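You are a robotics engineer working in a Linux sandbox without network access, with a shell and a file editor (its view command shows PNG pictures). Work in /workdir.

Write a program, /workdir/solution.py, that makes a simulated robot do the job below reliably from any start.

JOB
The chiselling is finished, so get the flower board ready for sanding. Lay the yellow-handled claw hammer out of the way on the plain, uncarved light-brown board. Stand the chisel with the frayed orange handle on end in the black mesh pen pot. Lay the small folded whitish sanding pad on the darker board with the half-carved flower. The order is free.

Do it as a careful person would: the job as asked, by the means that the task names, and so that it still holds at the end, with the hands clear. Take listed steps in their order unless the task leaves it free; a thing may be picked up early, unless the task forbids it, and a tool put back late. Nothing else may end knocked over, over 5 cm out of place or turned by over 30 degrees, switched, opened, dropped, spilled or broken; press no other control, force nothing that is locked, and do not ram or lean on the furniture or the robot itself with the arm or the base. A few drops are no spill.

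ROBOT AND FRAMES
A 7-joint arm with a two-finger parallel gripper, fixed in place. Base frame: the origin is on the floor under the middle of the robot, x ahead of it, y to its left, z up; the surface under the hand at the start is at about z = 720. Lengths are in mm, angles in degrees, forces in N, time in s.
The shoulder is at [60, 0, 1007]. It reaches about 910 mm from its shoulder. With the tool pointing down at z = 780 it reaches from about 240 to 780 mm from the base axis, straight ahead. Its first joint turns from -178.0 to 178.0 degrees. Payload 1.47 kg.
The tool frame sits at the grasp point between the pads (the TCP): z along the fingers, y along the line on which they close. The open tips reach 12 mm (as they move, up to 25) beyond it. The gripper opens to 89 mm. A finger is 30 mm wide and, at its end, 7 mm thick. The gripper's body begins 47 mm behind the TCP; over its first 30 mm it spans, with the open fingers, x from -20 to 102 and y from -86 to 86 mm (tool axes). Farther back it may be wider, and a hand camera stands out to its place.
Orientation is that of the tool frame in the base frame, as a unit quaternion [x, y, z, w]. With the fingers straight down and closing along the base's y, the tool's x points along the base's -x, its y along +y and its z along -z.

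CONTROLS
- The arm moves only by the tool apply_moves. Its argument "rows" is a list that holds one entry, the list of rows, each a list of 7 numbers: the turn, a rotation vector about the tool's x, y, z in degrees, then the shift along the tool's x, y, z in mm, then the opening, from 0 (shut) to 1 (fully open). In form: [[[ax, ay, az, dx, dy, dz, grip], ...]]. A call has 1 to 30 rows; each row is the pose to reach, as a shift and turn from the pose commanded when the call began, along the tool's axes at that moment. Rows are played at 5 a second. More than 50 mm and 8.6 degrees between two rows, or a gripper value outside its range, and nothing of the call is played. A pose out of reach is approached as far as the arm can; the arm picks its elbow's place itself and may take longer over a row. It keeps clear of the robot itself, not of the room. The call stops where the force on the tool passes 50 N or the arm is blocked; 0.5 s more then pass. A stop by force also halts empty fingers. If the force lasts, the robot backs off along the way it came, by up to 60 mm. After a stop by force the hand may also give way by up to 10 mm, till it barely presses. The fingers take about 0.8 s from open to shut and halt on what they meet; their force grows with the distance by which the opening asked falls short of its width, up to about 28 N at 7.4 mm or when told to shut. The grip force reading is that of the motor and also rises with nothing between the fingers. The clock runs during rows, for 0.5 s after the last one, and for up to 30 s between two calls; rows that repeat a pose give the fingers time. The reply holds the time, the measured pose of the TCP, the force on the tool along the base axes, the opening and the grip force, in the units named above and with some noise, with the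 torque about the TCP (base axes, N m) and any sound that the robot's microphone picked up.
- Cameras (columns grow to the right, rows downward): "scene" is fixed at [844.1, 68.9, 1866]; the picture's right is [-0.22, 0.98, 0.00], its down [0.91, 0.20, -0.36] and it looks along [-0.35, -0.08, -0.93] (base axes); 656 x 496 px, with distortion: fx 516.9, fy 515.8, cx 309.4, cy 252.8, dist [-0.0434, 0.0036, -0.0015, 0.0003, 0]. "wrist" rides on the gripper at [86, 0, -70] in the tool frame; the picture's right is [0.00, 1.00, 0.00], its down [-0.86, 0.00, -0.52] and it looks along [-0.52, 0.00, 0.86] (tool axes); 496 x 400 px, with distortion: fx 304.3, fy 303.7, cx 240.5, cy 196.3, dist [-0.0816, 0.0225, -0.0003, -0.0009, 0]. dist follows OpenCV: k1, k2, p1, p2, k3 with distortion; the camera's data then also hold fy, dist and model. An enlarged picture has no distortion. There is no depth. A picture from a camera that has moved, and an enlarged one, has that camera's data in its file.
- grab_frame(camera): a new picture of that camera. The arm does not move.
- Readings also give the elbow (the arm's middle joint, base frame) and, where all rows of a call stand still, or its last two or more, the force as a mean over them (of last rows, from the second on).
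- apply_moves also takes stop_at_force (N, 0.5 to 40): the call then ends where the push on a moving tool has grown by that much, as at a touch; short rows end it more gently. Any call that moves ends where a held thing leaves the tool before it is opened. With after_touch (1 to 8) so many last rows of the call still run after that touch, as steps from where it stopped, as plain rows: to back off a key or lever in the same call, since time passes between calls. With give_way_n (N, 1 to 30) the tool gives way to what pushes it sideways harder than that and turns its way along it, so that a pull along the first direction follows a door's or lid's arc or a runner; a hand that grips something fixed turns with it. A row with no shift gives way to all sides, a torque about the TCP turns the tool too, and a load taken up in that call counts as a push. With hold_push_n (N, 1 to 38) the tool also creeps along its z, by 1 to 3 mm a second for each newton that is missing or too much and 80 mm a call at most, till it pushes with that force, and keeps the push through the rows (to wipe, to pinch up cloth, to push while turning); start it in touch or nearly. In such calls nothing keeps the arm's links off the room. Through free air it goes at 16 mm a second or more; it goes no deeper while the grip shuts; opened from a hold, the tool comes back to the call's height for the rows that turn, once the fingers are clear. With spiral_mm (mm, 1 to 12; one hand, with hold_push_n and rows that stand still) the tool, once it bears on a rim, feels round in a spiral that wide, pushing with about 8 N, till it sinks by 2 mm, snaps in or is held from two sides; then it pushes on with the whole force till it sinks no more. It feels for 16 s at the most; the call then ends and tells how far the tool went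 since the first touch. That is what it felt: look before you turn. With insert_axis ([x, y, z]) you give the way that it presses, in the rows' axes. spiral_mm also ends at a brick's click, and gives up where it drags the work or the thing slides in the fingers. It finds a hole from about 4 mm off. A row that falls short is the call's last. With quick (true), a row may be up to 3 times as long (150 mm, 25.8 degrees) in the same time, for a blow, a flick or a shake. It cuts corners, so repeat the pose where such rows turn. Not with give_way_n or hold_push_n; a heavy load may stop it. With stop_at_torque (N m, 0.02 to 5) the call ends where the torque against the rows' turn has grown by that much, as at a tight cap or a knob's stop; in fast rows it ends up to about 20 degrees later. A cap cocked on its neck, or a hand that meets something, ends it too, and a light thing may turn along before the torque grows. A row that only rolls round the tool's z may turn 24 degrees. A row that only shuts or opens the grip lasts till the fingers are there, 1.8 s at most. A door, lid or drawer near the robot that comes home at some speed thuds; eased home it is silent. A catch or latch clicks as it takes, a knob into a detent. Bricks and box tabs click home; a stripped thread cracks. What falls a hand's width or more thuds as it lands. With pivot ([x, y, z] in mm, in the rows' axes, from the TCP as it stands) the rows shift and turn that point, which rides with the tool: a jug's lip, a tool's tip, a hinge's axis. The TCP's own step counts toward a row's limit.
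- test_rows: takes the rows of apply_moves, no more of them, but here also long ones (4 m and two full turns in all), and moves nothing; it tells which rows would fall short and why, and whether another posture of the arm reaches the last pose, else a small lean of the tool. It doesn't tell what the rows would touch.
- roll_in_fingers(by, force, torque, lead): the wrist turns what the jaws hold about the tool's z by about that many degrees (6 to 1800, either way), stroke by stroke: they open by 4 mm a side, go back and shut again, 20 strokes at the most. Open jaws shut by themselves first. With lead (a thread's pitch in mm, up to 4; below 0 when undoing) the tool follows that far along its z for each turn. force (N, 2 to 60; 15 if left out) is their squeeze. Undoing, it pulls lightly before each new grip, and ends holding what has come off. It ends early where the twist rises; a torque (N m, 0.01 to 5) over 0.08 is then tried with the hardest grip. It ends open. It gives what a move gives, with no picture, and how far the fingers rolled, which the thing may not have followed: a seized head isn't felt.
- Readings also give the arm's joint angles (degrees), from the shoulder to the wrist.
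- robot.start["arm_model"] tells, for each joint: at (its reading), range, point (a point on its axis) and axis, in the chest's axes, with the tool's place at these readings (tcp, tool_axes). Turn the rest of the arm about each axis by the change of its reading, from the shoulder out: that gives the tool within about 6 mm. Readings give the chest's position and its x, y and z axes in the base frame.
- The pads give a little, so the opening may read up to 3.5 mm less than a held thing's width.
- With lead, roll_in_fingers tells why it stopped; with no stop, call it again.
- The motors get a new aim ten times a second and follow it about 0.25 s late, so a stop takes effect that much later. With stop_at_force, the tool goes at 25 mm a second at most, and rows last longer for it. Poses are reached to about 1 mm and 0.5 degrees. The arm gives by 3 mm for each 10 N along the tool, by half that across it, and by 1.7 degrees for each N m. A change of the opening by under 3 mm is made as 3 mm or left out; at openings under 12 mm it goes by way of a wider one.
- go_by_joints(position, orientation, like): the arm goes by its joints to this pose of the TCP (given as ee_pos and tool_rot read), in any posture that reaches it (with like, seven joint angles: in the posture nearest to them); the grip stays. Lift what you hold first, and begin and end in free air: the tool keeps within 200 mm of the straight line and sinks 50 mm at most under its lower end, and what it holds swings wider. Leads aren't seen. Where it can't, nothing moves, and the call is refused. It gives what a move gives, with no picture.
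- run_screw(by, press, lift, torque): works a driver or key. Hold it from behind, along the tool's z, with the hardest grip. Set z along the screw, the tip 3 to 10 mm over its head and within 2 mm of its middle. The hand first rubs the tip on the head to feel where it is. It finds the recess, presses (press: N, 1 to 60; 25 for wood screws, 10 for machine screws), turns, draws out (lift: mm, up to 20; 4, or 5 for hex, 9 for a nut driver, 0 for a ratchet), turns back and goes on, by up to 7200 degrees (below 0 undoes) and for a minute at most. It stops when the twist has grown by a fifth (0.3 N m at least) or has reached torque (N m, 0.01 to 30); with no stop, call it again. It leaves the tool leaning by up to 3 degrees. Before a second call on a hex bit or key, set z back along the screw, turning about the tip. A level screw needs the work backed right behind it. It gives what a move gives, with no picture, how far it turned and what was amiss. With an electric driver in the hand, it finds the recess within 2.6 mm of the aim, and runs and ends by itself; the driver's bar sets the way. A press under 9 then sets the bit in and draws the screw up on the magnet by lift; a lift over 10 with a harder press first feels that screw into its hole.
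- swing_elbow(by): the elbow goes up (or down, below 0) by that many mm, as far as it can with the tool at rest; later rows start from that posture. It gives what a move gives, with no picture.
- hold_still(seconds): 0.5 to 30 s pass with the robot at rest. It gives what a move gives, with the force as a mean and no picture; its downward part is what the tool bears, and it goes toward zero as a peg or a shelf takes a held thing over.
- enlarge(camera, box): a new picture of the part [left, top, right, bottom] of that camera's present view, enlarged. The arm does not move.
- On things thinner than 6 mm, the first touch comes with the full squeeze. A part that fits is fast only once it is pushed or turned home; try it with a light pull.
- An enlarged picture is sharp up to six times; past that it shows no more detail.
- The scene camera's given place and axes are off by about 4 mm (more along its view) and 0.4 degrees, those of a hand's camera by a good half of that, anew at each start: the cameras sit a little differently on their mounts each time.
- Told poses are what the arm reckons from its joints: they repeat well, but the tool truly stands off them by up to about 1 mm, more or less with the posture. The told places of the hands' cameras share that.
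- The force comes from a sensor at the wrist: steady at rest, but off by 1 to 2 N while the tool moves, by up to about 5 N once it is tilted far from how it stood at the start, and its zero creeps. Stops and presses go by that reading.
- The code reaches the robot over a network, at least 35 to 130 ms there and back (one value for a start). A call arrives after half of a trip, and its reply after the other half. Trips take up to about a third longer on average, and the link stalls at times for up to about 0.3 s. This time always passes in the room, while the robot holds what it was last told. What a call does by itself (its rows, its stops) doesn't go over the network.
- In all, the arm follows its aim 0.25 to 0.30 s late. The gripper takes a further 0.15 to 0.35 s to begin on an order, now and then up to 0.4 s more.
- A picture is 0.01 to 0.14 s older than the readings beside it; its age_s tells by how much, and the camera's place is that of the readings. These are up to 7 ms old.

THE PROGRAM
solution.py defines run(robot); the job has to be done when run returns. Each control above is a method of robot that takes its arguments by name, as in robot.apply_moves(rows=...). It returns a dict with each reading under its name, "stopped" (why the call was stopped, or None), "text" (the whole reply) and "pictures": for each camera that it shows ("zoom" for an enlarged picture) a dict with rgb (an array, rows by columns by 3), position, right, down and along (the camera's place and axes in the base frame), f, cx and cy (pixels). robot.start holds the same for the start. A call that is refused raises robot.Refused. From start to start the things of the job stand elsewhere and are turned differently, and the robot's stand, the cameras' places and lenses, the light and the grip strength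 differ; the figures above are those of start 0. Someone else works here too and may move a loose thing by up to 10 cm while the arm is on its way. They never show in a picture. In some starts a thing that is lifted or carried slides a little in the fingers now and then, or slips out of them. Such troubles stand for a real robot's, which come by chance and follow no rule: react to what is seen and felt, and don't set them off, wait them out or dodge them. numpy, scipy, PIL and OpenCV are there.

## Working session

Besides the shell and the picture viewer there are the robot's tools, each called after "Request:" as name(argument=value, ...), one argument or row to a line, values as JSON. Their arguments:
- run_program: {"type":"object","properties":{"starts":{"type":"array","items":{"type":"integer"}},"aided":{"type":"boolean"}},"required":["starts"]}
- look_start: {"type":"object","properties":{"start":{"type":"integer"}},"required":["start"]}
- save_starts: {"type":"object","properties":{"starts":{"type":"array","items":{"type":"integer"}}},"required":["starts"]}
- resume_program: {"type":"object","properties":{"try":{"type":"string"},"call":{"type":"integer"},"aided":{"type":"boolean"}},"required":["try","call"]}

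Start 0 reads:
time: 0.0
ee_pos: [416.0, -334.8, 1060.9]
tool_rot: [0.0, 1.0, 0.0, 0.0]
ft_force: [0.0, 0.0, 0.0]
torque: [0.0, 0.0, 0.0]
width: 88.8
grip_force: 0.0
joint angles: [-71.5, 2.1, 28.8, 99.4, -1.0, 78.8, 137.5]
elbow: [102.0, -45.0, 1297.9]
chest position: [0.0, -0.0, 1006.9]
chest axes: [[1.0, 0.0004, 0.0], [-0.0004, 1.0, 0.0], [0.0, 0.0, 1.0]]
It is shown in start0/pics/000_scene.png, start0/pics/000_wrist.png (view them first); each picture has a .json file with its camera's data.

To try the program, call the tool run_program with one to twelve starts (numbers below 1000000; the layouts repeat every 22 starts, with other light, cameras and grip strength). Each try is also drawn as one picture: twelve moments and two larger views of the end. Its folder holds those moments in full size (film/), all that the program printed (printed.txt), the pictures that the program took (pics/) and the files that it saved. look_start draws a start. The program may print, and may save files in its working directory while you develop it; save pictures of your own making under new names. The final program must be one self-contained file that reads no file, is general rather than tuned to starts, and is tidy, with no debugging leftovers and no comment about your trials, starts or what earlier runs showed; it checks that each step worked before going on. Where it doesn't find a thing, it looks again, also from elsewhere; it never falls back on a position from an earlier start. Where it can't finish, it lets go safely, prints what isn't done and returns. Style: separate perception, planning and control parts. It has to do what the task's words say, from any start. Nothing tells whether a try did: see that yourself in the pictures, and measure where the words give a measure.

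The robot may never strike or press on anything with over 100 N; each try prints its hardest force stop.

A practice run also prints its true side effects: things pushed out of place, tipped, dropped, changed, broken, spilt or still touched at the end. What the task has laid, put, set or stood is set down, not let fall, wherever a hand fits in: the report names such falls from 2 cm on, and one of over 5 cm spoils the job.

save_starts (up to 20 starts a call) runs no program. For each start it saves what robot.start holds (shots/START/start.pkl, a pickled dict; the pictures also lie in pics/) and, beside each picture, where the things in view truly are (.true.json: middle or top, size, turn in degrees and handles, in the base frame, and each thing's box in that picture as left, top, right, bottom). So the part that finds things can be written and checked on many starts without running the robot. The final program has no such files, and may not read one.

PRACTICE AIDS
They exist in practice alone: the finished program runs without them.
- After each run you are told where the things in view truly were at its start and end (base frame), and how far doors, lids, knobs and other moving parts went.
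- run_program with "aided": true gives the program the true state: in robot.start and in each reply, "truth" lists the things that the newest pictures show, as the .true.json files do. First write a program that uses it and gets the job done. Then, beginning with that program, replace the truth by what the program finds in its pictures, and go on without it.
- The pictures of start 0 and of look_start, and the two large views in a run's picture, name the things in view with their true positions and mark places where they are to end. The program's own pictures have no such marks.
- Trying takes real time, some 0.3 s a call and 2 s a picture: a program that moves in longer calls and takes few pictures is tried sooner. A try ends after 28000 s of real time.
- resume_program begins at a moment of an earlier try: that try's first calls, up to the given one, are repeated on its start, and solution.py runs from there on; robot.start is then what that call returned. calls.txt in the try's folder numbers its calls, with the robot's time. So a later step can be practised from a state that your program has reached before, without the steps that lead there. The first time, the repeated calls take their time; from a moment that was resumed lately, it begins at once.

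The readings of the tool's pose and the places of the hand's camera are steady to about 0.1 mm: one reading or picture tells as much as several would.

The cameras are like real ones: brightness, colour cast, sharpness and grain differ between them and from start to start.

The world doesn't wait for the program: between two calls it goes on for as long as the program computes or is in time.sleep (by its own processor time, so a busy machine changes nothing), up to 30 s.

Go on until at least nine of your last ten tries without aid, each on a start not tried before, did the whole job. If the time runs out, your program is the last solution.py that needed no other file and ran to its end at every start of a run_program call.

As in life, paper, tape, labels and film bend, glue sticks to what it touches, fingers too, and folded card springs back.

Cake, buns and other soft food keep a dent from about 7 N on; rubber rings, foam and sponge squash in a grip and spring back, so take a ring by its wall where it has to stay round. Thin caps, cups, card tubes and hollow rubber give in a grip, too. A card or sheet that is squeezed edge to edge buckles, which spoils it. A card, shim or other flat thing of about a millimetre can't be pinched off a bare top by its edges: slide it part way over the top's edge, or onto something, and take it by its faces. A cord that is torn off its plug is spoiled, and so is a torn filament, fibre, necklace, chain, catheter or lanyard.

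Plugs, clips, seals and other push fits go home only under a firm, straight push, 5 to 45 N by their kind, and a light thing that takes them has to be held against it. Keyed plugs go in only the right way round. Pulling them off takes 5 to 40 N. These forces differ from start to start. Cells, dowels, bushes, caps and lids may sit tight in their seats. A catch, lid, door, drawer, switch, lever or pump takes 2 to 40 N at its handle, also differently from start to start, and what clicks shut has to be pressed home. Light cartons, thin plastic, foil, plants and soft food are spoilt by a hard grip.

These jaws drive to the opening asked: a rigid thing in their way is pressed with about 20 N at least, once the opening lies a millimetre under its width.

```bash
cd /workdir; ls -laR . | head -50; cat start0/pics/*.json; nproc; free -g; python3 -c "import cv2, scipy, numpy; print(cv2.__version__, scipy.__version__, numpy.__version__)"; pip list 2>/dev/null
```

```text
.:
total 16
drwxr-xr-x  4 agent agent 4096 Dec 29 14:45 .
drwxr-xr-x 22 root  root  4096 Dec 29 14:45 ..
drwxr-xr-x  2 agent agent 4096 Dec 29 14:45 pics
drwxr-xr-x  3 agent agent 4096 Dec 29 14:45 start0

./pics:
total 8
drwxr-xr-x 2 agent agent 4096 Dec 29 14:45 .
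drwxr-xr-x 4 agent agent 4096 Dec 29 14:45 ..

./start0:
total 12
drwxr-xr-x 3 agent agent 4096 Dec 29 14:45 .
drwxr-xr-x 4 agent agent 4096 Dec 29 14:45 ..
drwxr-xr-x 2 agent agent 4096 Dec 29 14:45 pics

./start0/pics:
total 824
drwxr-xr-x 2 agent agent   4096 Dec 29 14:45 .
drwxr-xr-x 3 agent agent   4096 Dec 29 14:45 ..
-rw-r--r-- 1 agent agent    273 Jan  1  1970 000_scene.json
-rw-r--r-- 1 agent agent 532152 Jan  1  1970 000_scene.png
-rw-r--r-- 1 agent agent    274 Jan  1  1970 000_wrist.json
-rw-r--r-- 1 agent agent 292048 Jan  1  1970 000_wrist.png
{"position": [844.1, 68.9, 1866.0], "right": [-0.2194, 0.9756, 0.0], "down": [0.909, 0.2044, -0.3633], "along": [-0.3545, -0.0797, -0.9317], "f": 516.9, "cx": 309.4, "cy": 252.8, "fy": 515.8, "dist": [-0.0434, 0.0036, -0.0015, 0.0003, 0], "model": "radial", "age_s": 0.077}{"position": [330.0, -335.3, 1130.6], "right": [-0.0008, 1.0, 0.0008], "down": [0.8569, 0.0002, 0.5154], "along": [0.5154, 0.0011, -0.8569], "f": 304.3, "cx": 240.5, "cy": 196.3, "fy": 303.7, "dist": [-0.0816, 0.0225, -0.0003, -0.0009, 0], "model": "radial", "age_s": 0.022}2
               total        used        free      shared  buff/cache   available
Mem:               3           0           3           0           0           3
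Swap:              0           0           0
4.12.0 1.16.1 2.3.5
```

View /workdir/start0/pics/000_scene.png

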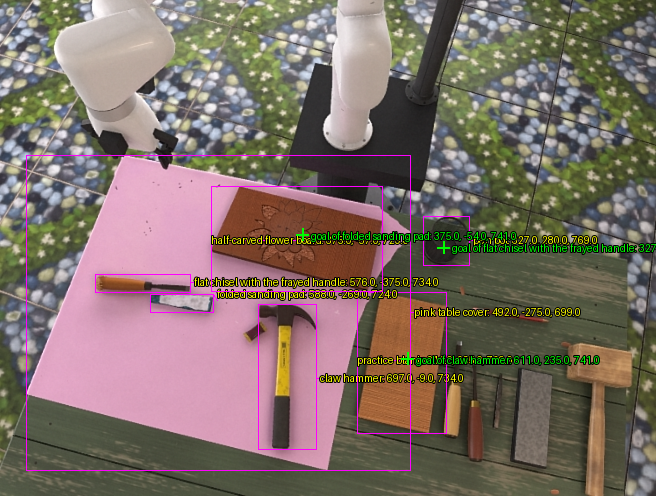

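View /workdir/start0/pics/000_wrist.png

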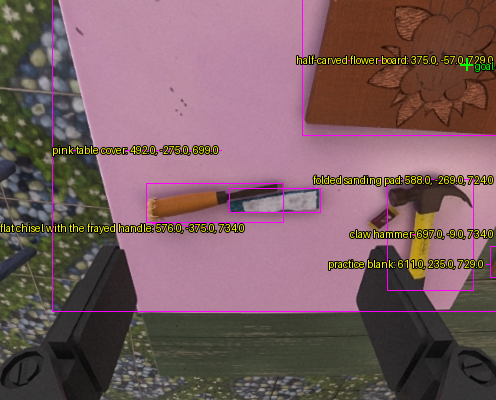

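Request:
save_starts(
  starts=[0,1,2,3,4,5,6,7,8,9,10,11,12,13,14,15,16,17,18,19],
)

```text
shots/0: start.pkl, pics/000_scene.true.json, pics/000_wrist.true.json
shots/1: start.pkl, pics/000_scene.true.json, pics/000_wrist.true.json
shots/2: start.pkl, pics/000_scene.true.json, pics/000_wrist.true.json
shots/3: start.pkl, pics/000_scene.true.json, pics/000_wrist.true.json
shots/4: start.pkl, pics/000_scene.true.json, pics/000_wrist.true.json
shots/5: start.pkl, pics/000_scene.true.json, pics/000_wrist.true.json
shots/6: start.pkl, pics/000_scene.true.json, pics/000_wrist.true.json
shots/7: start.pkl, pics/000_scene.true.json, pics/000_wrist.true.json
shots/8: start.pkl, pics/000_scene.true.json, pics/000_wrist.true.json
shots/9: start.pkl, pics/000_scene.true.json, pics/000_wrist.true.json
shots/10: start.pkl, pics/000_scene.true.json, pics/000_wrist.true.json
shots/11: start.pkl, pics/000_scene.true.json, pics/000_wrist.true.json
shots/12: start.pkl, pics/000_scene.true.json, pics/000_wrist.true.json
shots/13: start.pkl, pics/000_scene.true.json, pics/000_wrist.true.json
shots/14: start.pkl, pics/000_scene.true.json, pics/000_wrist.true.json
shots/15: start.pkl, pics/000_scene.true.json, pics/000_wrist.true.json
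shots/16: start.pkl, pics/000_scene.true.json, pics/000_wrist.true.json
shots/17: start.pkl, pics/000_scene.true.json, pics/000_wrist.true.json
shots/18: start.pkl, pics/000_scene.true.json, pics/000_wrist.true.json
shots/19: start.pkl, pics/000_scene.true.json, pics/000_wrist.true.json
```

Request:
save_starts(
  starts=[20,21,22,23,24,25,26,27,28,29,30,31,32,33,34,35,36,37,38,39],
)

```text
shots/20: start.pkl, pics/000_scene.true.json, pics/000_wrist.true.json
shots/21: start.pkl, pics/000_scene.true.json, pics/000_wrist.true.json
shots/22: start.pkl, pics/000_scene.true.json, pics/000_wrist.true.json
shots/23: start.pkl, pics/000_scene.true.json, pics/000_wrist.true.json
shots/24: start.pkl, pics/000_scene.true.json, pics/000_wrist.true.json
shots/25: start.pkl, pics/000_scene.true.json, pics/000_wrist.true.json
shots/26: start.pkl, pics/000_scene.true.json, pics/000_wrist.true.json
shots/27: start.pkl, pics/000_scene.true.json, pics/000_wrist.true.json
shots/28: start.pkl, pics/000_scene.true.json, pics/000_wrist.true.json
shots/29: start.pkl, pics/000_scene.true.json, pics/000_wrist.true.json
shots/30: start.pkl, pics/000_scene.true.json, pics/000_wrist.true.json
shots/31: start.pkl, pics/000_scene.true.json, pics/000_wrist.true.json
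shots/32: start.pkl, pics/000_scene.true.json, pics/000_wrist.true.json
shots/33: start.pkl, pics/000_scene.true.json, pics/000_wrist.true.json
shots/34: start.pkl, pics/000_scene.true.json, pics/000_wrist.true.json
shots/35: start.pkl, pics/000_scene.true.json, pics/000_wrist.true.json
shots/36: start.pkl, pics/000_scene.true.json, pics/000_wrist.true.json
shots/37: start.pkl, pics/000_scene.true.json, pics/000_wrist.true.json
shots/38: start.pkl, pics/000_scene.true.json, pics/000_wrist.true.json
shots/39: start.pkl, pics/000_scene.true.json, pics/000_wrist.true.json
```

```bash
cd /workdir; ls -R shots/0; cat shots/0/pics/000_scene.true.json; echo; python3 -c "
import pickle
d=pickle.load(open('shots/0/start.pkl','rb'))
for k,v in d.items():
    if k=='pictures':
        for c,p in v.items(): print(c,{a:(b if a!='rgb' else b.shape) for a,b in p.items()})
    else: print(k,v)
"
```

```text
shots/0:
pics
start.pkl

shots/0/pics:
000_scene.json
000_scene.png
000_scene.true.json
000_wrist.json
000_wrist.png
000_wrist.true.json
{"time_s": 0.0, "things": [{"name": "claw hammer", "centre": [697.0, -9.0, 734.0], "size": [128.0, 307.0, 29.0], "yaw": 102.0, "tilt": 1, "foot_top_z": [718.0, 749.0], "box": [258, 304, 316, 449]}, {"name": "practice blank", "centre": [611.0, 235.0, 729.0], "size": [280.0, 150.0, 18.0], "yaw": -180.0, "tilt": 0, "foot_top_z": [720.0, 738.0], "box": [357, 292, 446, 433]}, {"name": "flat chisel with the frayed handle", "centre": [576.0, -375.0, 734.0], "size": [211.0, 38.0, 38.0], "yaw": 100.0, "tilt": 8, "foot_top_z": [707.0, 761.0], "box": [95, 274, 190, 292]}, {"name": "pen pot", "centre": [327.0, 280.0, 769.0], "size": [80.0, 80.0, 98.0], "yaw": 133.0, "tilt": 0, "foot_top_z": [720.0, 818.0], "box": [423, 216, 469, 265]}, {"name": "folded sanding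 pad", "centre": [588.0, -269.0, 724.0], "corners": [[565.0, -215.0, 721.0], [590.0, -351.0, 723.0], [607.0, -349.0, 723.0], [598.0, -211.0, 721.0]], "top_z": 729.0, "box": [150, 294, 213, 312]}, {"name": "half-carved flower board", "centre": [375.0, -57.0, 729.0], "size": [378.0, 183.0, 18.0], "yaw": -91.0, "tilt": 0, "foot_top_z": [720.0, 738.0], "box": [211, 186, 382, 291]}, {"name": "pink table cover", "centre": [492.0, -275.0, 699.0], "corners": [[298.0, 205.0, 720.0], [231.0, -606.0, 593.0], [868.0, -553.0, 595.0], [868.0, 120.0, 720.0]], "top_z": 721.0, "own_corners": [[868.0, -553.0, 595.0], [868.0, 120.0, 720.0], [247.0, 108.0, 595.0], [215.0, -582.0, 559.0]], "lies_open": 0.76, "box": [26, 155, 410, 470]}]}
stopped None
text time: 0.0
ee_pos: [416.0, -334.8, 1060.9]
tool_rot: [0.0, 1.0, 0.0, 0.0]
ft_force: [0.0, 0.0, 0.0]
torque: [0.0, 0.0, 0.0]
width: 88.8
grip_force: 0.0
joint angles: [-71.5, 2.1, 28.8, 99.4, -1.0, 78.8, 137.5]
elbow: [102.0, -45.0, 1297.9]
chest position: [0.0, -0.0, 1006.9]
chest axes: [[1.0, 0.0004, 0.0], [-0.0004, 1.0, 0.0], [0.0, 0.0, 1.0]]
time 0.0
ee_pos [416.0, -334.8, 1060.9]
tool_rot [0.0, 1.0, 0.0, 0.0]
ft_force [0.0, 0.0, 0.0]
torque [0.0, 0.0, 0.0]
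width 88.8
grip_force 0.0
joint angles [-71.5, 2.1, 28.8, 99.4, -1.0, 78.8, 137.5]
elbow [102.0, -45.0, 1297.9]
chest position [0.0, -0.0, 1006.9]
chest axes [[1.0, 0.0004, 0.0], [-0.0004, 1.0, 0.0], [0.0, 0.0, 1.0]]
scene {'position': array([ 844.1,   68.9, 1866. ]), 'right': array([-0.2194,  0.9756,  0.    ]), 'down': array([ 0.909 ,  0.2044, -0.3633]), 'along': array([-0.3545, -0.0797, -0.9317]), 'f': 516.9, 'cx': 309.4, 'cy': 252.8, 'fy': 515.8, 'dist': array([-0.0434,  0.0036, -0.0015,  0.0003,  0.    ]), 'model': 'radial', 'age_s': 0.077, 'rgb': (496, 656, 3)}
wrist {'position': array([ 330. , -335.3, 1130.6]), 'right': array([-8.e-04,  1.e+00,  8.e-04]), 'down': array([8.569e-01, 2.000e-04, 5.154e-01]), 'along': array([ 0.5154,  0.0011, -0.8569]), 'f': 304.3, 'cx': 240.5, 'cy': 196.3, 'fy': 303.7, 'dist': array([-0.0816,  0.0225, -0.0003, -0.0009,  0.    ]), 'model': 'radial', 'age_s': 0.022, 'rgb': (400, 496, 3)}
arm_model {'at': [-71.47, 2.06, 28.8, 99.38, -1.02, 78.82, 137.51], 'range': [[-175.0, 175.0], [-116.0, 118.0], [-175.0, 175.0], [-3.0, 181.0], [-175.0, 175.0], [-95.0, 178.0], [-175.0, 175.0]], 'point': [[60.0, 0.0, 0.0], [60.0, 0.0, 0.0], [63.3, -10.0, 292.8], [101.9, -45.5, 291.2], [359.9, -283.6, 300.8], [359.9, -283.6, 300.8], [415.9, -335.0, 203.7]], 'axis': [[0.0, 0.0, 1.0], [0.9481, 0.3178, 0.0], [0.0114, -0.034, 0.9994], [0.6778, 0.735, 0.0173], [0.7234, -0.6626, -0.1939], [0.6754, 0.7375, -0.0002], [-0.0002, -0.0001, -1.0]], 'slides': [False, False, False, False, False, False, False], 'tcp': [415.9, -335.0, 53.9], 'tool_axes': [[-1.0, -0.0002, 0.0002], [-0.0002, 1.0, -0.0001], [-0.0002, -0.0001, -1.0]]}
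```

```bash
cd /workdir; mkdir -p dev; cat > dev/mont.py <<'E'
import sys, cv2, numpy as np
def mont(files, cols, out, scale=1.0, labels=None):
    ims=[cv2.imread(f) if isinstance(f,str) else f for f in files]
    ims=[cv2.resize(i,None,fx=scale,fy=scale,interpolation=cv2.INTER_AREA if scale<1 else cv2.INTER_CUBIC) for i in ims]
    h=max(i.shape[0] for i in ims); w=max(i.shape[1] for i in ims)
    rows=(len(ims)+cols-1)//cols
    M=np.zeros((rows*h,cols*w,3),np.uint8)
    for k,i in enumerate(ims):
        r,c=divmod(k,cols); M[r*h:r*h+i.shape[0],c*w:c*w+i.shape[1]]=i
        if labels: cv2.putText(M,str(labels[k]),(c*w+4,r*h+18),0,0.6,(0,255,255),2)
    cv2.imwrite(out,M)
E
python3 -c "
import sys; sys.path.insert(0,'dev')
from mont import *
for a in range(0,24,6):
    mont([f'shots/{i}/pics/000_scene.png' for i in range(a,a+6)],3,f'dev/m{a}.png',1.0,list(range(a,a+6)))
"
python3 -c "
import json,pickle
for i in range(40):
    t=json.load(open(f'shots/{i}/pics/000_scene.true.json'))['things']
    d=pickle.load(open(f'shots/{i}/start.pkl','rb'))
    print(i,d['ee_pos'],d['chest position'],d['pictures']['scene']['position'],d['pictures']['scene']['f'])
    if i<23:
      for x in sorted(t,key=lambda x:x['name']):
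        if 'cover' in x['name']: continue
        print('   ',x['name'][:10],x['centre'],x.get('size'),x.get('yaw'),x.get('tilt'),x.get('foot_top_z',x.get('top_z')))
"
```

```text
0 [416.0, -334.8, 1060.9] [0.0, -0.0, 1006.9] [ 844.1   68.9 1866. ] 516.9
    claw hamme [697.0, -9.0, 734.0] [128.0, 307.0, 29.0] 102.0 1 [718.0, 749.0]
    flat chise [576.0, -375.0, 734.0] [211.0, 38.0, 38.0] 100.0 8 [707.0, 761.0]
    folded san [588.0, -269.0, 724.0] None None None 729.0
    half-carve [375.0, -57.0, 729.0] [378.0, 183.0, 18.0] -91.0 0 [720.0, 738.0]
    pen pot [327.0, 280.0, 769.0] [80.0, 80.0, 98.0] 133.0 0 [720.0, 818.0]
    practice b [611.0, 235.0, 729.0] [280.0, 150.0, 18.0] -180.0 0 [720.0, 738.0]
1 [350.6, 89.5, 1138.9] [0.1, 0.1, 1006.9] [ 368.4  636.2 1803.9] 429.6
    claw hamme [499.0, 557.0, 734.0] [128.0, 307.0, 29.0] 147.0 1 [718.0, 749.0]
    flat chise [673.0, 213.0, 734.0] [211.0, 38.0, 38.0] 145.0 8 [707.0, 761.0]
    folded san [606.0, 296.0, 724.0] None None None 729.0
    half-carve [452.0, 174.0, 729.0] [378.0, 183.0, 18.0] 146.0 0 [720.0, 738.0]
    pen pot [187.0, 366.0, 769.0] [80.0, 80.0, 98.0] -68.0 0 [720.0, 818.0]
    practice b [315.0, 717.0, 729.0] [280.0, 150.0, 18.0] -137.0 0 [720.0, 738.0]
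2 [418.2, 197.8, 1053.8] [0.0, -0.1, 1006.9] [ 570.2  217.6 1824.8] 463.5
    claw hamme [570.0, 557.0, 734.0] [128.0, 307.0, 29.0] 147.0 1 [718.0, 749.0]
    flat chise [744.0, 213.0, 734.0] [211.0, 38.0, 38.0] 145.0 8 [707.0, 761.0]
    folded san [677.0, 296.0, 724.0] None None None 729.0
    half-carve [518.0, 117.0, 729.0] [378.0, 183.0, 18.0] -48.0 0 [720.0, 738.0]
    pen pot [351.0, 390.0, 769.0] [80.0, 80.0, 98.0] -134.0 0 [720.0, 818.0]
    practice b [337.0, 669.0, 729.0] [280.0, 150.0, 18.0] -135.0 0 [720.0, 738.0]
    wrapped sw [579.0, 441.0, 726.0] [49.0, 26.0, 11.0] -175.0 0 [720.0, 731.0]
3 [19.6, 392.7, 1088.9] [-0.1, 0.1, 1007.1] [ 687.9  409.2 1793.4] 440.0
    claw hamme [499.0, 628.0, 734.0] [128.0, 307.0, 29.0] 147.0 1 [718.0, 749.0]
    flat chise [673.0, 283.0, 734.0] [211.0, 38.0, 38.0] 145.0 8 [707.0, 761.0]
    folded san [606.0, 367.0, 724.0] None None None 729.0
    half-carve [463.0, 305.0, 729.0] [378.0, 183.0, 18.0] 135.0 0 [720.0, 738.0]
    pen pot [195.0, 444.0, 769.0] [80.0, 80.0, 98.0] 20.0 0 [720.0, 818.0]
    practice b [266.0, 740.0, 729.0] [280.0, 150.0, 18.0] -135.0 0 [720.0, 738.0]
    wood chip [-32.0, 612.0, 721.0] [19.0, 9.0, 2.0] -60.0 0 [720.0, 722.0]
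4 [295.3, 385.1, 1080.4] [-0.0, -0.1, 1006.9] [ 411.9  710.  1806. ] 491.5
    claw hamme [499.0, 557.0, 734.0] [128.0, 307.0, 29.0] 147.0 1 [718.0, 749.0]
    flat chise [673.0, 213.0, 734.0] [211.0, 38.0, 38.0] 145.0 8 [707.0, 761.0]
    folded san [606.0, 296.0, 724.0] None None None 729.0
    half-carve [399.0, 213.0, 729.0] [378.0, 183.0, 18.0] -35.0 0 [720.0, 738.0]
    pen pot [110.0, 377.0, 769.0] [80.0, 80.0, 98.0] -12.0 0 [720.0, 818.0]
    practice b [299.0, 687.0, 729.0] [280.0, 150.0, 18.0] -131.0 0 [720.0, 738.0]
    wrapped sw [508.0, 441.0, 726.0] [49.0, 26.0, 11.0] -175.0 0 [720.0, 731.0]
5 [462.4, -21.2, 1045.3] [0.1, -0.2, 1007.0] [ 590.5  -41.6 1843.9] 493.7
    claw hamme [697.0, 41.0, 734.0] [128.0, 307.0, 29.0] 102.0 1 [718.0, 749.0]
    flat chise [578.0, -325.0, 734.0] [211.0, 38.0, 38.0] 101.0 13 [706.0, 763.0]
    folded san [588.0, -219.0, 724.0] None None None 729.0
    half-carve [381.0, -183.0, 729.0] [378.0, 183.0, 18.0] 78.0 0 [720.0, 738.0]
    pen pot [400.0, 202.0, 769.0] [80.0, 80.0, 98.0] -83.0 0 [720.0, 818.0]
    practice b [712.0, 256.0, 729.0] [280.0, 150.0, 18.0] -170.0 0 [720.0, 738.0]
    wrapped sw [621.0, -48.0, 726.0] [49.0, 26.0, 11.0] 140.0 0 [720.0, 731.0]
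6 [363.4, 391.4, 1115.6] [0.0, -0.0, 1006.7] [ 589.5  614.5 2189.8] 592.1
    claw hamme [464.0, 592.0, 734.0] [128.0, 307.0, 29.0] 147.0 1 [718.0, 749.0]
    flat chise [638.0, 248.0, 734.0] [211.0, 38.0, 38.0] 145.0 8 [707.0, 761.0]
    folded san [571.0, 332.0, 724.0] None None None 729.0
    half-carve [363.0, 256.0, 729.0] [378.0, 183.0, 18.0] -51.0 0 [720.0, 738.0]
    pen pot [61.0, 412.0, 769.0] [80.0, 80.0, 98.0] 44.0 0 [720.0, 818.0]
    practice b [201.0, 632.0, 729.0] [280.0, 150.0, 18.0] -131.0 0 [720.0, 738.0]
    wrapped sw [473.0, 476.0, 726.0] [49.0, 26.0, 11.0] -175.0 0 [720.0, 731.0]
7 [114.8, 481.0, 1093.3] [-0.0, -0.0, 1007.0] [ 613.4  373.2 1832.7] 439.8
    claw hamme [570.0, 557.0, 734.0] [128.0, 307.0, 29.0] 147.0 1 [718.0, 749.0]
    flat chise [744.0, 213.0, 734.0] [211.0, 38.0, 38.0] 145.0 8 [707.0, 761.0]
    folded san [677.0, 296.0, 724.0] None None None 729.0
    half-carve [468.0, 194.0, 729.0] [378.0, 183.0, 18.0] 138.0 0 [720.0, 738.0]
    pen pot [264.0, 380.0, 769.0] [80.0, 80.0, 98.0] 117.0 0 [720.0, 818.0]
    pencil [67.0, 718.0, 724.0] [172.0, 8.0, 8.0] 138.0 0 [720.0, 728.0]
    practice b [337.0, 669.0, 729.0] [280.0, 150.0, 18.0] -135.0 0 [720.0, 738.0]
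    wood chip [39.0, 541.0, 721.0] [19.0, 9.0, 2.0] -60.0 0 [720.0, 722.0]
    wood chip [124.0, 612.0, 721.0] [20.0, 7.0, 2.0] -116.0 0 [720.0, 722.0]
8 [88.0, 397.6, 1045.2] [-0.1, 0.0, 1006.9] [ 487.   132.  1804.2] 494.0
    claw hamme [499.0, 557.0, 734.0] [128.0, 307.0, 29.0] 147.0 1 [718.0, 749.0]
    flat chise [673.0, 213.0, 734.0] [211.0, 38.0, 38.0] 145.0 8 [707.0, 761.0]
    folded san [606.0, 296.0, 724.0] None None None 729.0
    half-carve [328.0, 258.0, 729.0] [378.0, 183.0, 18.0] -44.0 0 [720.0, 738.0]
    pen pot [181.0, 495.0, 769.0] [80.0, 80.0, 98.0] 28.0 0 [720.0, 818.0]
    practice b [289.0, 680.0, 729.0] [280.0, 150.0, 18.0] -135.0 0 [720.0, 738.0]
    wood chip [-32.0, 541.0, 721.0] [19.0, 9.0, 2.0] -60.0 0 [720.0, 722.0]
    wood chip [53.0, 612.0, 721.0] [20.0, 7.0, 2.0] -116.0 0 [720.0, 722.0]
9 [212.7, 386.3, 1073.2] [-0.1, -0.1, 1007.0] [ 598.4  661.8 1841.3] 490.4
    claw hamme [534.0, 592.0, 734.0] [128.0, 307.0, 29.0] 147.0 1 [718.0, 749.0]
    flat chise [709.0, 250.0, 734.0] [211.0, 38.0, 38.0] 146.0 14 [706.0, 763.0]
    folded san [642.0, 332.0, 724.0] None None None 729.0
    half-carve [367.0, 305.0, 729.0] [378.0, 183.0, 18.0] -62.0 0 [720.0, 738.0]
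    pen pot [119.0, 473.0, 769.0] [80.0, 80.0, 98.0] -73.0 0 [720.0, 818.0]
    practice b [301.0, 704.0, 729.0] [280.0, 150.0, 18.0] -135.0 0 [720.0, 738.0]
10 [91.2, 408.5, 1080.1] [0.1, 0.0, 1007.0] [ 688.9  456.5 1836.2] 449.9
    claw hamme [570.0, 557.0, 734.0] [128.0, 307.0, 29.0] 147.0 1 [718.0, 749.0]
    flat chise [744.0, 213.0, 734.0] [211.0, 38.0, 38.0] 145.0 8 [707.0, 762.0]
    folded san [677.0, 296.0, 724.0] None None None 729.0
    half-carve [533.0, 235.0, 729.0] [378.0, 183.0, 18.0] 135.0 0 [720.0, 738.0]
    pen pot [255.0, 418.0, 769.0] [80.0, 80.0, 98.0] 114.0 0 [720.0, 818.0]
    practice b [374.0, 633.0, 729.0] [280.0, 150.0, 18.0] -139.0 0 [720.0, 738.0]
    wood chip [39.0, 541.0, 721.0] [19.0, 9.0, 2.0] -60.0 0 [720.0, 722.0]
    wood chip [124.0, 612.0, 721.0] [20.0, 7.0, 2.0] -116.0 0 [720.0, 722.0]
11 [66.7, 384.8, 1046.3] [-0.1, -0.0, 1007.1] [ 567.9  581.4 1800.3] 422.2
    claw hamme [499.0, 628.0, 734.0] [128.0, 307.0, 29.0] 147.0 1 [718.0, 749.0]
    flat chise [673.0, 284.0, 734.0] [211.0, 38.0, 38.0] 145.0 8 [707.0, 762.0]
    folded san [606.0, 367.0, 724.0] None None None 729.0
    half-carve [451.0, 190.0, 729.0] [378.0, 183.0, 18.0] -29.0 0 [720.0, 738.0]
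    pen pot [211.0, 345.0, 769.0] [80.0, 80.0, 98.0] -5.0 0 [720.0, 818.0]
    practice b [187.0, 618.0, 729.0] [280.0, 150.0, 18.0] 47.0 0 [720.0, 738.0]
    wood chip [-32.0, 612.0, 721.0] [19.0, 9.0, 2.0] -60.0 0 [720.0, 722.0]
    wood chip [53.0, 682.0, 721.0] [20.0, 7.0, 2.0] -116.0 0 [720.0, 722.0]
12 [391.4, -17.6, 1122.6] [-0.2, -0.1, 1006.8] [ 931.4  -21.4 2176. ] 641.5
    claw hamme [697.0, -9.0, 734.0] [128.0, 307.0, 29.0] 102.0 1 [718.0, 749.0]
    flat chise [576.0, -375.0, 734.0] [211.0, 38.0, 38.0] 100.0 8 [707.0, 761.0]
    folded san [588.0, -269.0, 724.0] None None None 729.0
    half-carve [327.0, -142.0, 729.0] [378.0, 183.0, 18.0] 92.0 0 [720.0, 738.0]
    pen pot [313.0, 183.0, 769.0] [80.0, 80.0, 98.0] -176.0 0 [720.0, 818.0]
    practice b [585.0, 207.0, 729.0] [280.0, 150.0, 18.0] -11.0 0 [720.0, 738.0]
13 [171.9, 410.9, 1104.5] [-0.1, 0.0, 1007.1] [ 751.6  228.1 1783.1] 436.7
    claw hamme [499.0, 557.0, 734.0] [128.0, 307.0, 29.0] 147.0 1 [718.0, 749.0]
    flat chise [673.0, 213.0, 734.0] [211.0, 38.0, 38.0] 145.0 8 [707.0, 761.0]
    folded san [606.0, 296.0, 724.0] None None None 729.0
    half-carve [463.0, 235.0, 729.0] [378.0, 183.0, 18.0] 135.0 0 [720.0, 738.0]
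    pen pot [170.0, 361.0, 769.0] [80.0, 80.0, 98.0] 52.0 0 [720.0, 818.0]
    practice b [243.0, 603.0, 729.0] [280.0, 150.0, 18.0] 44.0 0 [720.0, 738.0]
    wood chip [53.0, 612.0, 721.0] [20.0, 7.0, 2.0] -116.0 0 [720.0, 722.0]
14 [112.9, 390.1, 1076.6] [0.1, -0.0, 1007.0] [ 485.7  347.2 1841.2] 501.0
    claw hamme [464.0, 592.0, 734.0] [128.0, 307.0, 29.0] 147.0 1 [718.0, 749.0]
    flat chise [637.0, 248.0, 734.0] [211.0, 38.0, 38.0] 145.0 8 [707.0, 761.0]
    folded san [571.0, 332.0, 724.0] None None None 729.0
    half-carve [427.0, 270.0, 729.0] [378.0, 183.0, 18.0] 135.0 0 [720.0, 738.0]
    pen pot [121.0, 453.0, 769.0] [80.0, 80.0, 98.0] -63.0 0 [720.0, 818.0]
    practice b [231.0, 704.0, 729.0] [280.0, 150.0, 18.0] -135.0 0 [720.0, 738.0]
    wood chip [-67.0, 576.0, 721.0] [19.0, 9.0, 2.0] -60.0 0 [720.0, 722.0]
    wood chip [18.0, 647.0, 721.0] [20.0, 7.0, 2.0] -116.0 0 [720.0, 722.0]
15 [232.2, 392.8, 1099.5] [-0.0, -0.0, 1007.0] [ 668.6  338.  1817.2] 519.2
    claw hamme [499.0, 557.0, 734.0] [128.0, 307.0, 29.0] 147.0 1 [718.0, 749.0]
    flat chise [673.0, 213.0, 734.0] [211.0, 38.0, 38.0] 145.0 8 [707.0, 761.0]
    folded san [606.0, 296.0, 724.0] None None None 729.0
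    half-carve [429.0, 201.0, 729.0] [378.0, 183.0, 18.0] 130.0 0 [720.0, 738.0]
    pen pot [153.0, 361.0, 769.0] [80.0, 80.0, 98.0] 46.0 0 [720.0, 818.0]
    practice b [266.0, 669.0, 729.0] [280.0, 150.0, 18.0] -135.0 0 [720.0, 738.0]
16 [1.6, 504.0, 1072.8] [0.2, 0.2, 1006.8] [ 400.3  513.1 1842.8] 487.1
    claw hamme [499.0, 628.0, 734.0] [128.0, 307.0, 29.0] 147.0 1 [718.0, 749.0]
    flat chise [673.0, 283.0, 734.0] [211.0, 38.0, 38.0] 145.0 8 [707.0, 761.0]
    folded san [606.0, 367.0, 724.0] None None None 729.0
    half-carve [463.0, 305.0, 729.0] [378.0, 183.0, 18.0] 135.0 0 [720.0, 738.0]
    pen pot [166.0, 537.0, 769.0] [80.0, 80.0, 98.0] -1.0 0 [720.0, 818.0]
    pencil [-4.0, 788.0, 724.0] [172.0, 8.0, 8.0] 138.0 0 [720.0, 728.0]
    practice b [266.0, 740.0, 729.0] [280.0, 150.0, 18.0] -135.0 0 [720.0, 738.0]
    wood chip [-32.0, 612.0, 721.0] [19.0, 9.0, 2.0] -60.0 0 [720.0, 722.0]
    wood chip [53.0, 682.0, 721.0] [20.0, 7.0, 2.0] -116.0 0 [720.0, 722.0]
17 [399.9, -233.0, 1085.6] [0.1, -0.1, 1007.0] [ 697.4  231.1 1777.7] 513.6
    claw hamme [697.0, 41.0, 734.0] [128.0, 307.0, 29.0] 102.0 1 [718.0, 749.0]
    flat chise [576.0, -325.0, 734.0] [211.0, 38.0, 38.0] 100.0 8 [707.0, 762.0]
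    folded san [588.0, -219.0, 724.0] None None None 729.0
    half-carve [443.0, -161.0, 729.0] [378.0, 183.0, 18.0] 90.0 0 [720.0, 738.0]
    pen pot [327.0, 116.0, 769.0] [80.0, 80.0, 98.0] -119.0 0 [720.0, 818.0]
    practice b [627.0, 228.0, 729.0] [280.0, 150.0, 18.0] 1.0 0 [720.0, 738.0]
18 [51.2, 359.4, 1114.8] [0.0, -0.0, 1006.8] [ 581.   146.3 1836.5] 483.0
    claw hamme [534.0, 592.0, 734.0] [128.0, 307.0, 29.0] 147.0 1 [718.0, 749.0]
    flat chise [709.0, 250.0, 734.0] [211.0, 38.0, 38.0] 146.0 13 [706.0, 763.0]
    folded san [642.0, 332.0, 724.0] None None None 729.0
    half-carve [449.0, 204.0, 729.0] [378.0, 183.0, 18.0] 124.0 0 [720.0, 738.0]
    pen pot [171.0, 438.0, 769.0] [80.0, 80.0, 98.0] -21.0 0 [720.0, 818.0]
    practice b [291.0, 653.0, 729.0] [280.0, 150.0, 18.0] -128.0 0 [720.0, 738.0]
19 [416.0, 24.6, 1108.3] [0.0, -0.1, 1007.0] [ 515.9  183.4 1819. ] 484.8
    claw hamme [499.0, 557.0, 734.0] [128.0, 307.0, 29.0] 147.0 1 [718.0, 749.0]
    flat chise [673.0, 213.0, 734.0] [211.0, 38.0, 38.0] 145.0 8 [707.0, 761.0]
    folded san [606.0, 296.0, 724.0] None None None 729.0
    half-carve [347.0, 209.0, 729.0] [378.0, 183.0, 18.0] 121.0 0 [720.0, 738.0]
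    pen pot [182.0, 435.0, 769.0] [80.0, 80.0, 98.0] 112.0 0 [720.0, 818.0]
    practice b [266.0, 669.0, 729.0] [280.0, 150.0, 18.0] -135.0 0 [720.0, 738.0]
20 [155.0, 395.7, 1129.8] [-0.1, -0.1, 1007.0] [ 468.5  478.  1865.1] 568.6
    claw hamme [534.0, 592.0, 734.0] [128.0, 307.0, 29.0] 147.0 1 [718.0, 749.0]
    flat chise [709.0, 249.0, 734.0] [211.0, 38.0, 38.0] 145.0 10 [707.0, 762.0]
    folded san [642.0, 332.0, 724.0] None None None 729.0
    half-carve [432.0, 267.0, 729.0] [378.0, 183.0, 18.0] 128.0 0 [720.0, 738.0]
    pen pot [172.0, 411.0, 769.0] [80.0, 80.0, 98.0] -68.0 0 [720.0, 818.0]
    practice b [269.0, 634.0, 729.0] [280.0, 150.0, 18.0] 39.0 0 [720.0, 738.0]
21 [405.2, -8.8, 1062.8] [0.1, -0.0, 1007.0] [ 474.3  -28.6 1775.9] 537.2
    claw hamme [499.0, 557.0, 734.0] [128.0, 307.0, 29.0] 147.0 1 [718.0, 749.0]
    flat chise [674.0, 214.0, 734.0] [211.0, 38.0, 38.0] 146.0 14 [706.0, 763.0]
    folded san [606.0, 296.0, 724.0] None None None 729.0
    half-carve [416.0, 192.0, 729.0] [378.0, 183.0, 18.0] -51.0 0 [720.0, 738.0]
    pen pot [171.0, 332.0, 769.0] [80.0, 80.0, 98.0] -32.0 0 [720.0, 818.0]
    practice b [175.0, 551.0, 729.0] [280.0, 150.0, 18.0] -130.0 0 [720.0, 738.0]
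22 [365.4, -244.8, 1096.7] [-0.0, -0.0, 1007.0] [ 424.1  110.1 1931.2] 524.0
    claw hamme [697.0, -9.0, 734.0] [128.0, 307.0, 29.0] 102.0 1 [718.0, 749.0]
    flat chise [576.0, -375.0, 734.0] [211.0, 38.0, 38.0] 100.0 8 [707.0, 761.0]
    folded san [588.0, -269.0, 724.0] None None None 729.0
    half-carve [375.0, -57.0, 729.0] [378.0, 183.0, 18.0] -91.0 0 [720.0, 738.0]
    pen pot [327.0, 280.0, 769.0] [80.0, 80.0, 98.0] 133.0 0 [720.0, 818.0]
    practice b [611.0, 235.0, 729.0] [280.0, 150.0, 18.0] -180.0 0 [720.0, 738.0]
23 [386.8, 61.2, 1067.5] [0.0, -0.1, 1007.1] [ 306.1  179.  1830.9] 517.3
24 [369.0, 130.9, 1114.8] [-0.0, 0.0, 1007.0] [ 498.3  194.3 1826.1] 489.2
25 [454.0, 19.1, 1050.5] [-0.0, -0.0, 1007.1] [ 150.7  474.8 1802.8] 484.9
26 [385.2, 71.2, 1053.4] [0.0, 0.1, 1007.1] [ 308.9  648.5 1828. ] 439.3
27 [473.8, -189.2, 1135.0] [0.1, -0.1, 1006.9] [ 667.8  268.2 1777.9] 445.9
28 [436.0, 271.8, 1127.7] [0.1, -0.0, 1007.1] [ 282.3  512.4 2226. ] 670.1
29 [421.1, 328.2, 1033.5] [-0.1, 0.1, 1007.1] [ 522.2  506.1 1829.1] 526.2
30 [61.2, 390.6, 1105.1] [-0.1, 0.2, 1006.9] [ 280.8   70.7 1780.4] 547.3
31 [438.4, 218.7, 1126.8] [-0.0, -0.0, 1006.8] [ 379.4  459.3 1897. ] 417.6
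32 [434.8, -40.2, 1082.7] [0.2, -0.1, 1007.0] [ 231.4  608.1 1784.4] 552.2
33 [401.7, 17.3, 1061.7] [0.2, 0.1, 1006.9] [ 238.1  357.6 1825.2] 450.7
34 [419.6, -266.9, 1120.9] [0.0, -0.1, 1007.0] [ 604.4 -128.9 1902.2] 436.2
35 [420.3, -42.9, 1097.0] [0.1, -0.0, 1007.2] [ 266.3  509.3 1829.9] 563.1
36 [377.1, 84.3, 1133.0] [0.0, 0.1, 1007.0] [ 672.   327.8 1795.5] 425.5
37 [205.0, 362.8, 1134.2] [0.0, 0.0, 1007.1] [ 329.8  676.9 1793.5] 477.2
38 [446.2, 140.1, 1053.9] [0.2, -0.1, 1007.0] [ 428.6  544.4 1839.6] 484.7
39 [247.9, -264.6, 1088.5] [0.1, 0.0, 1007.0] [ 512.2  119.1 1837.3] 492.0
```

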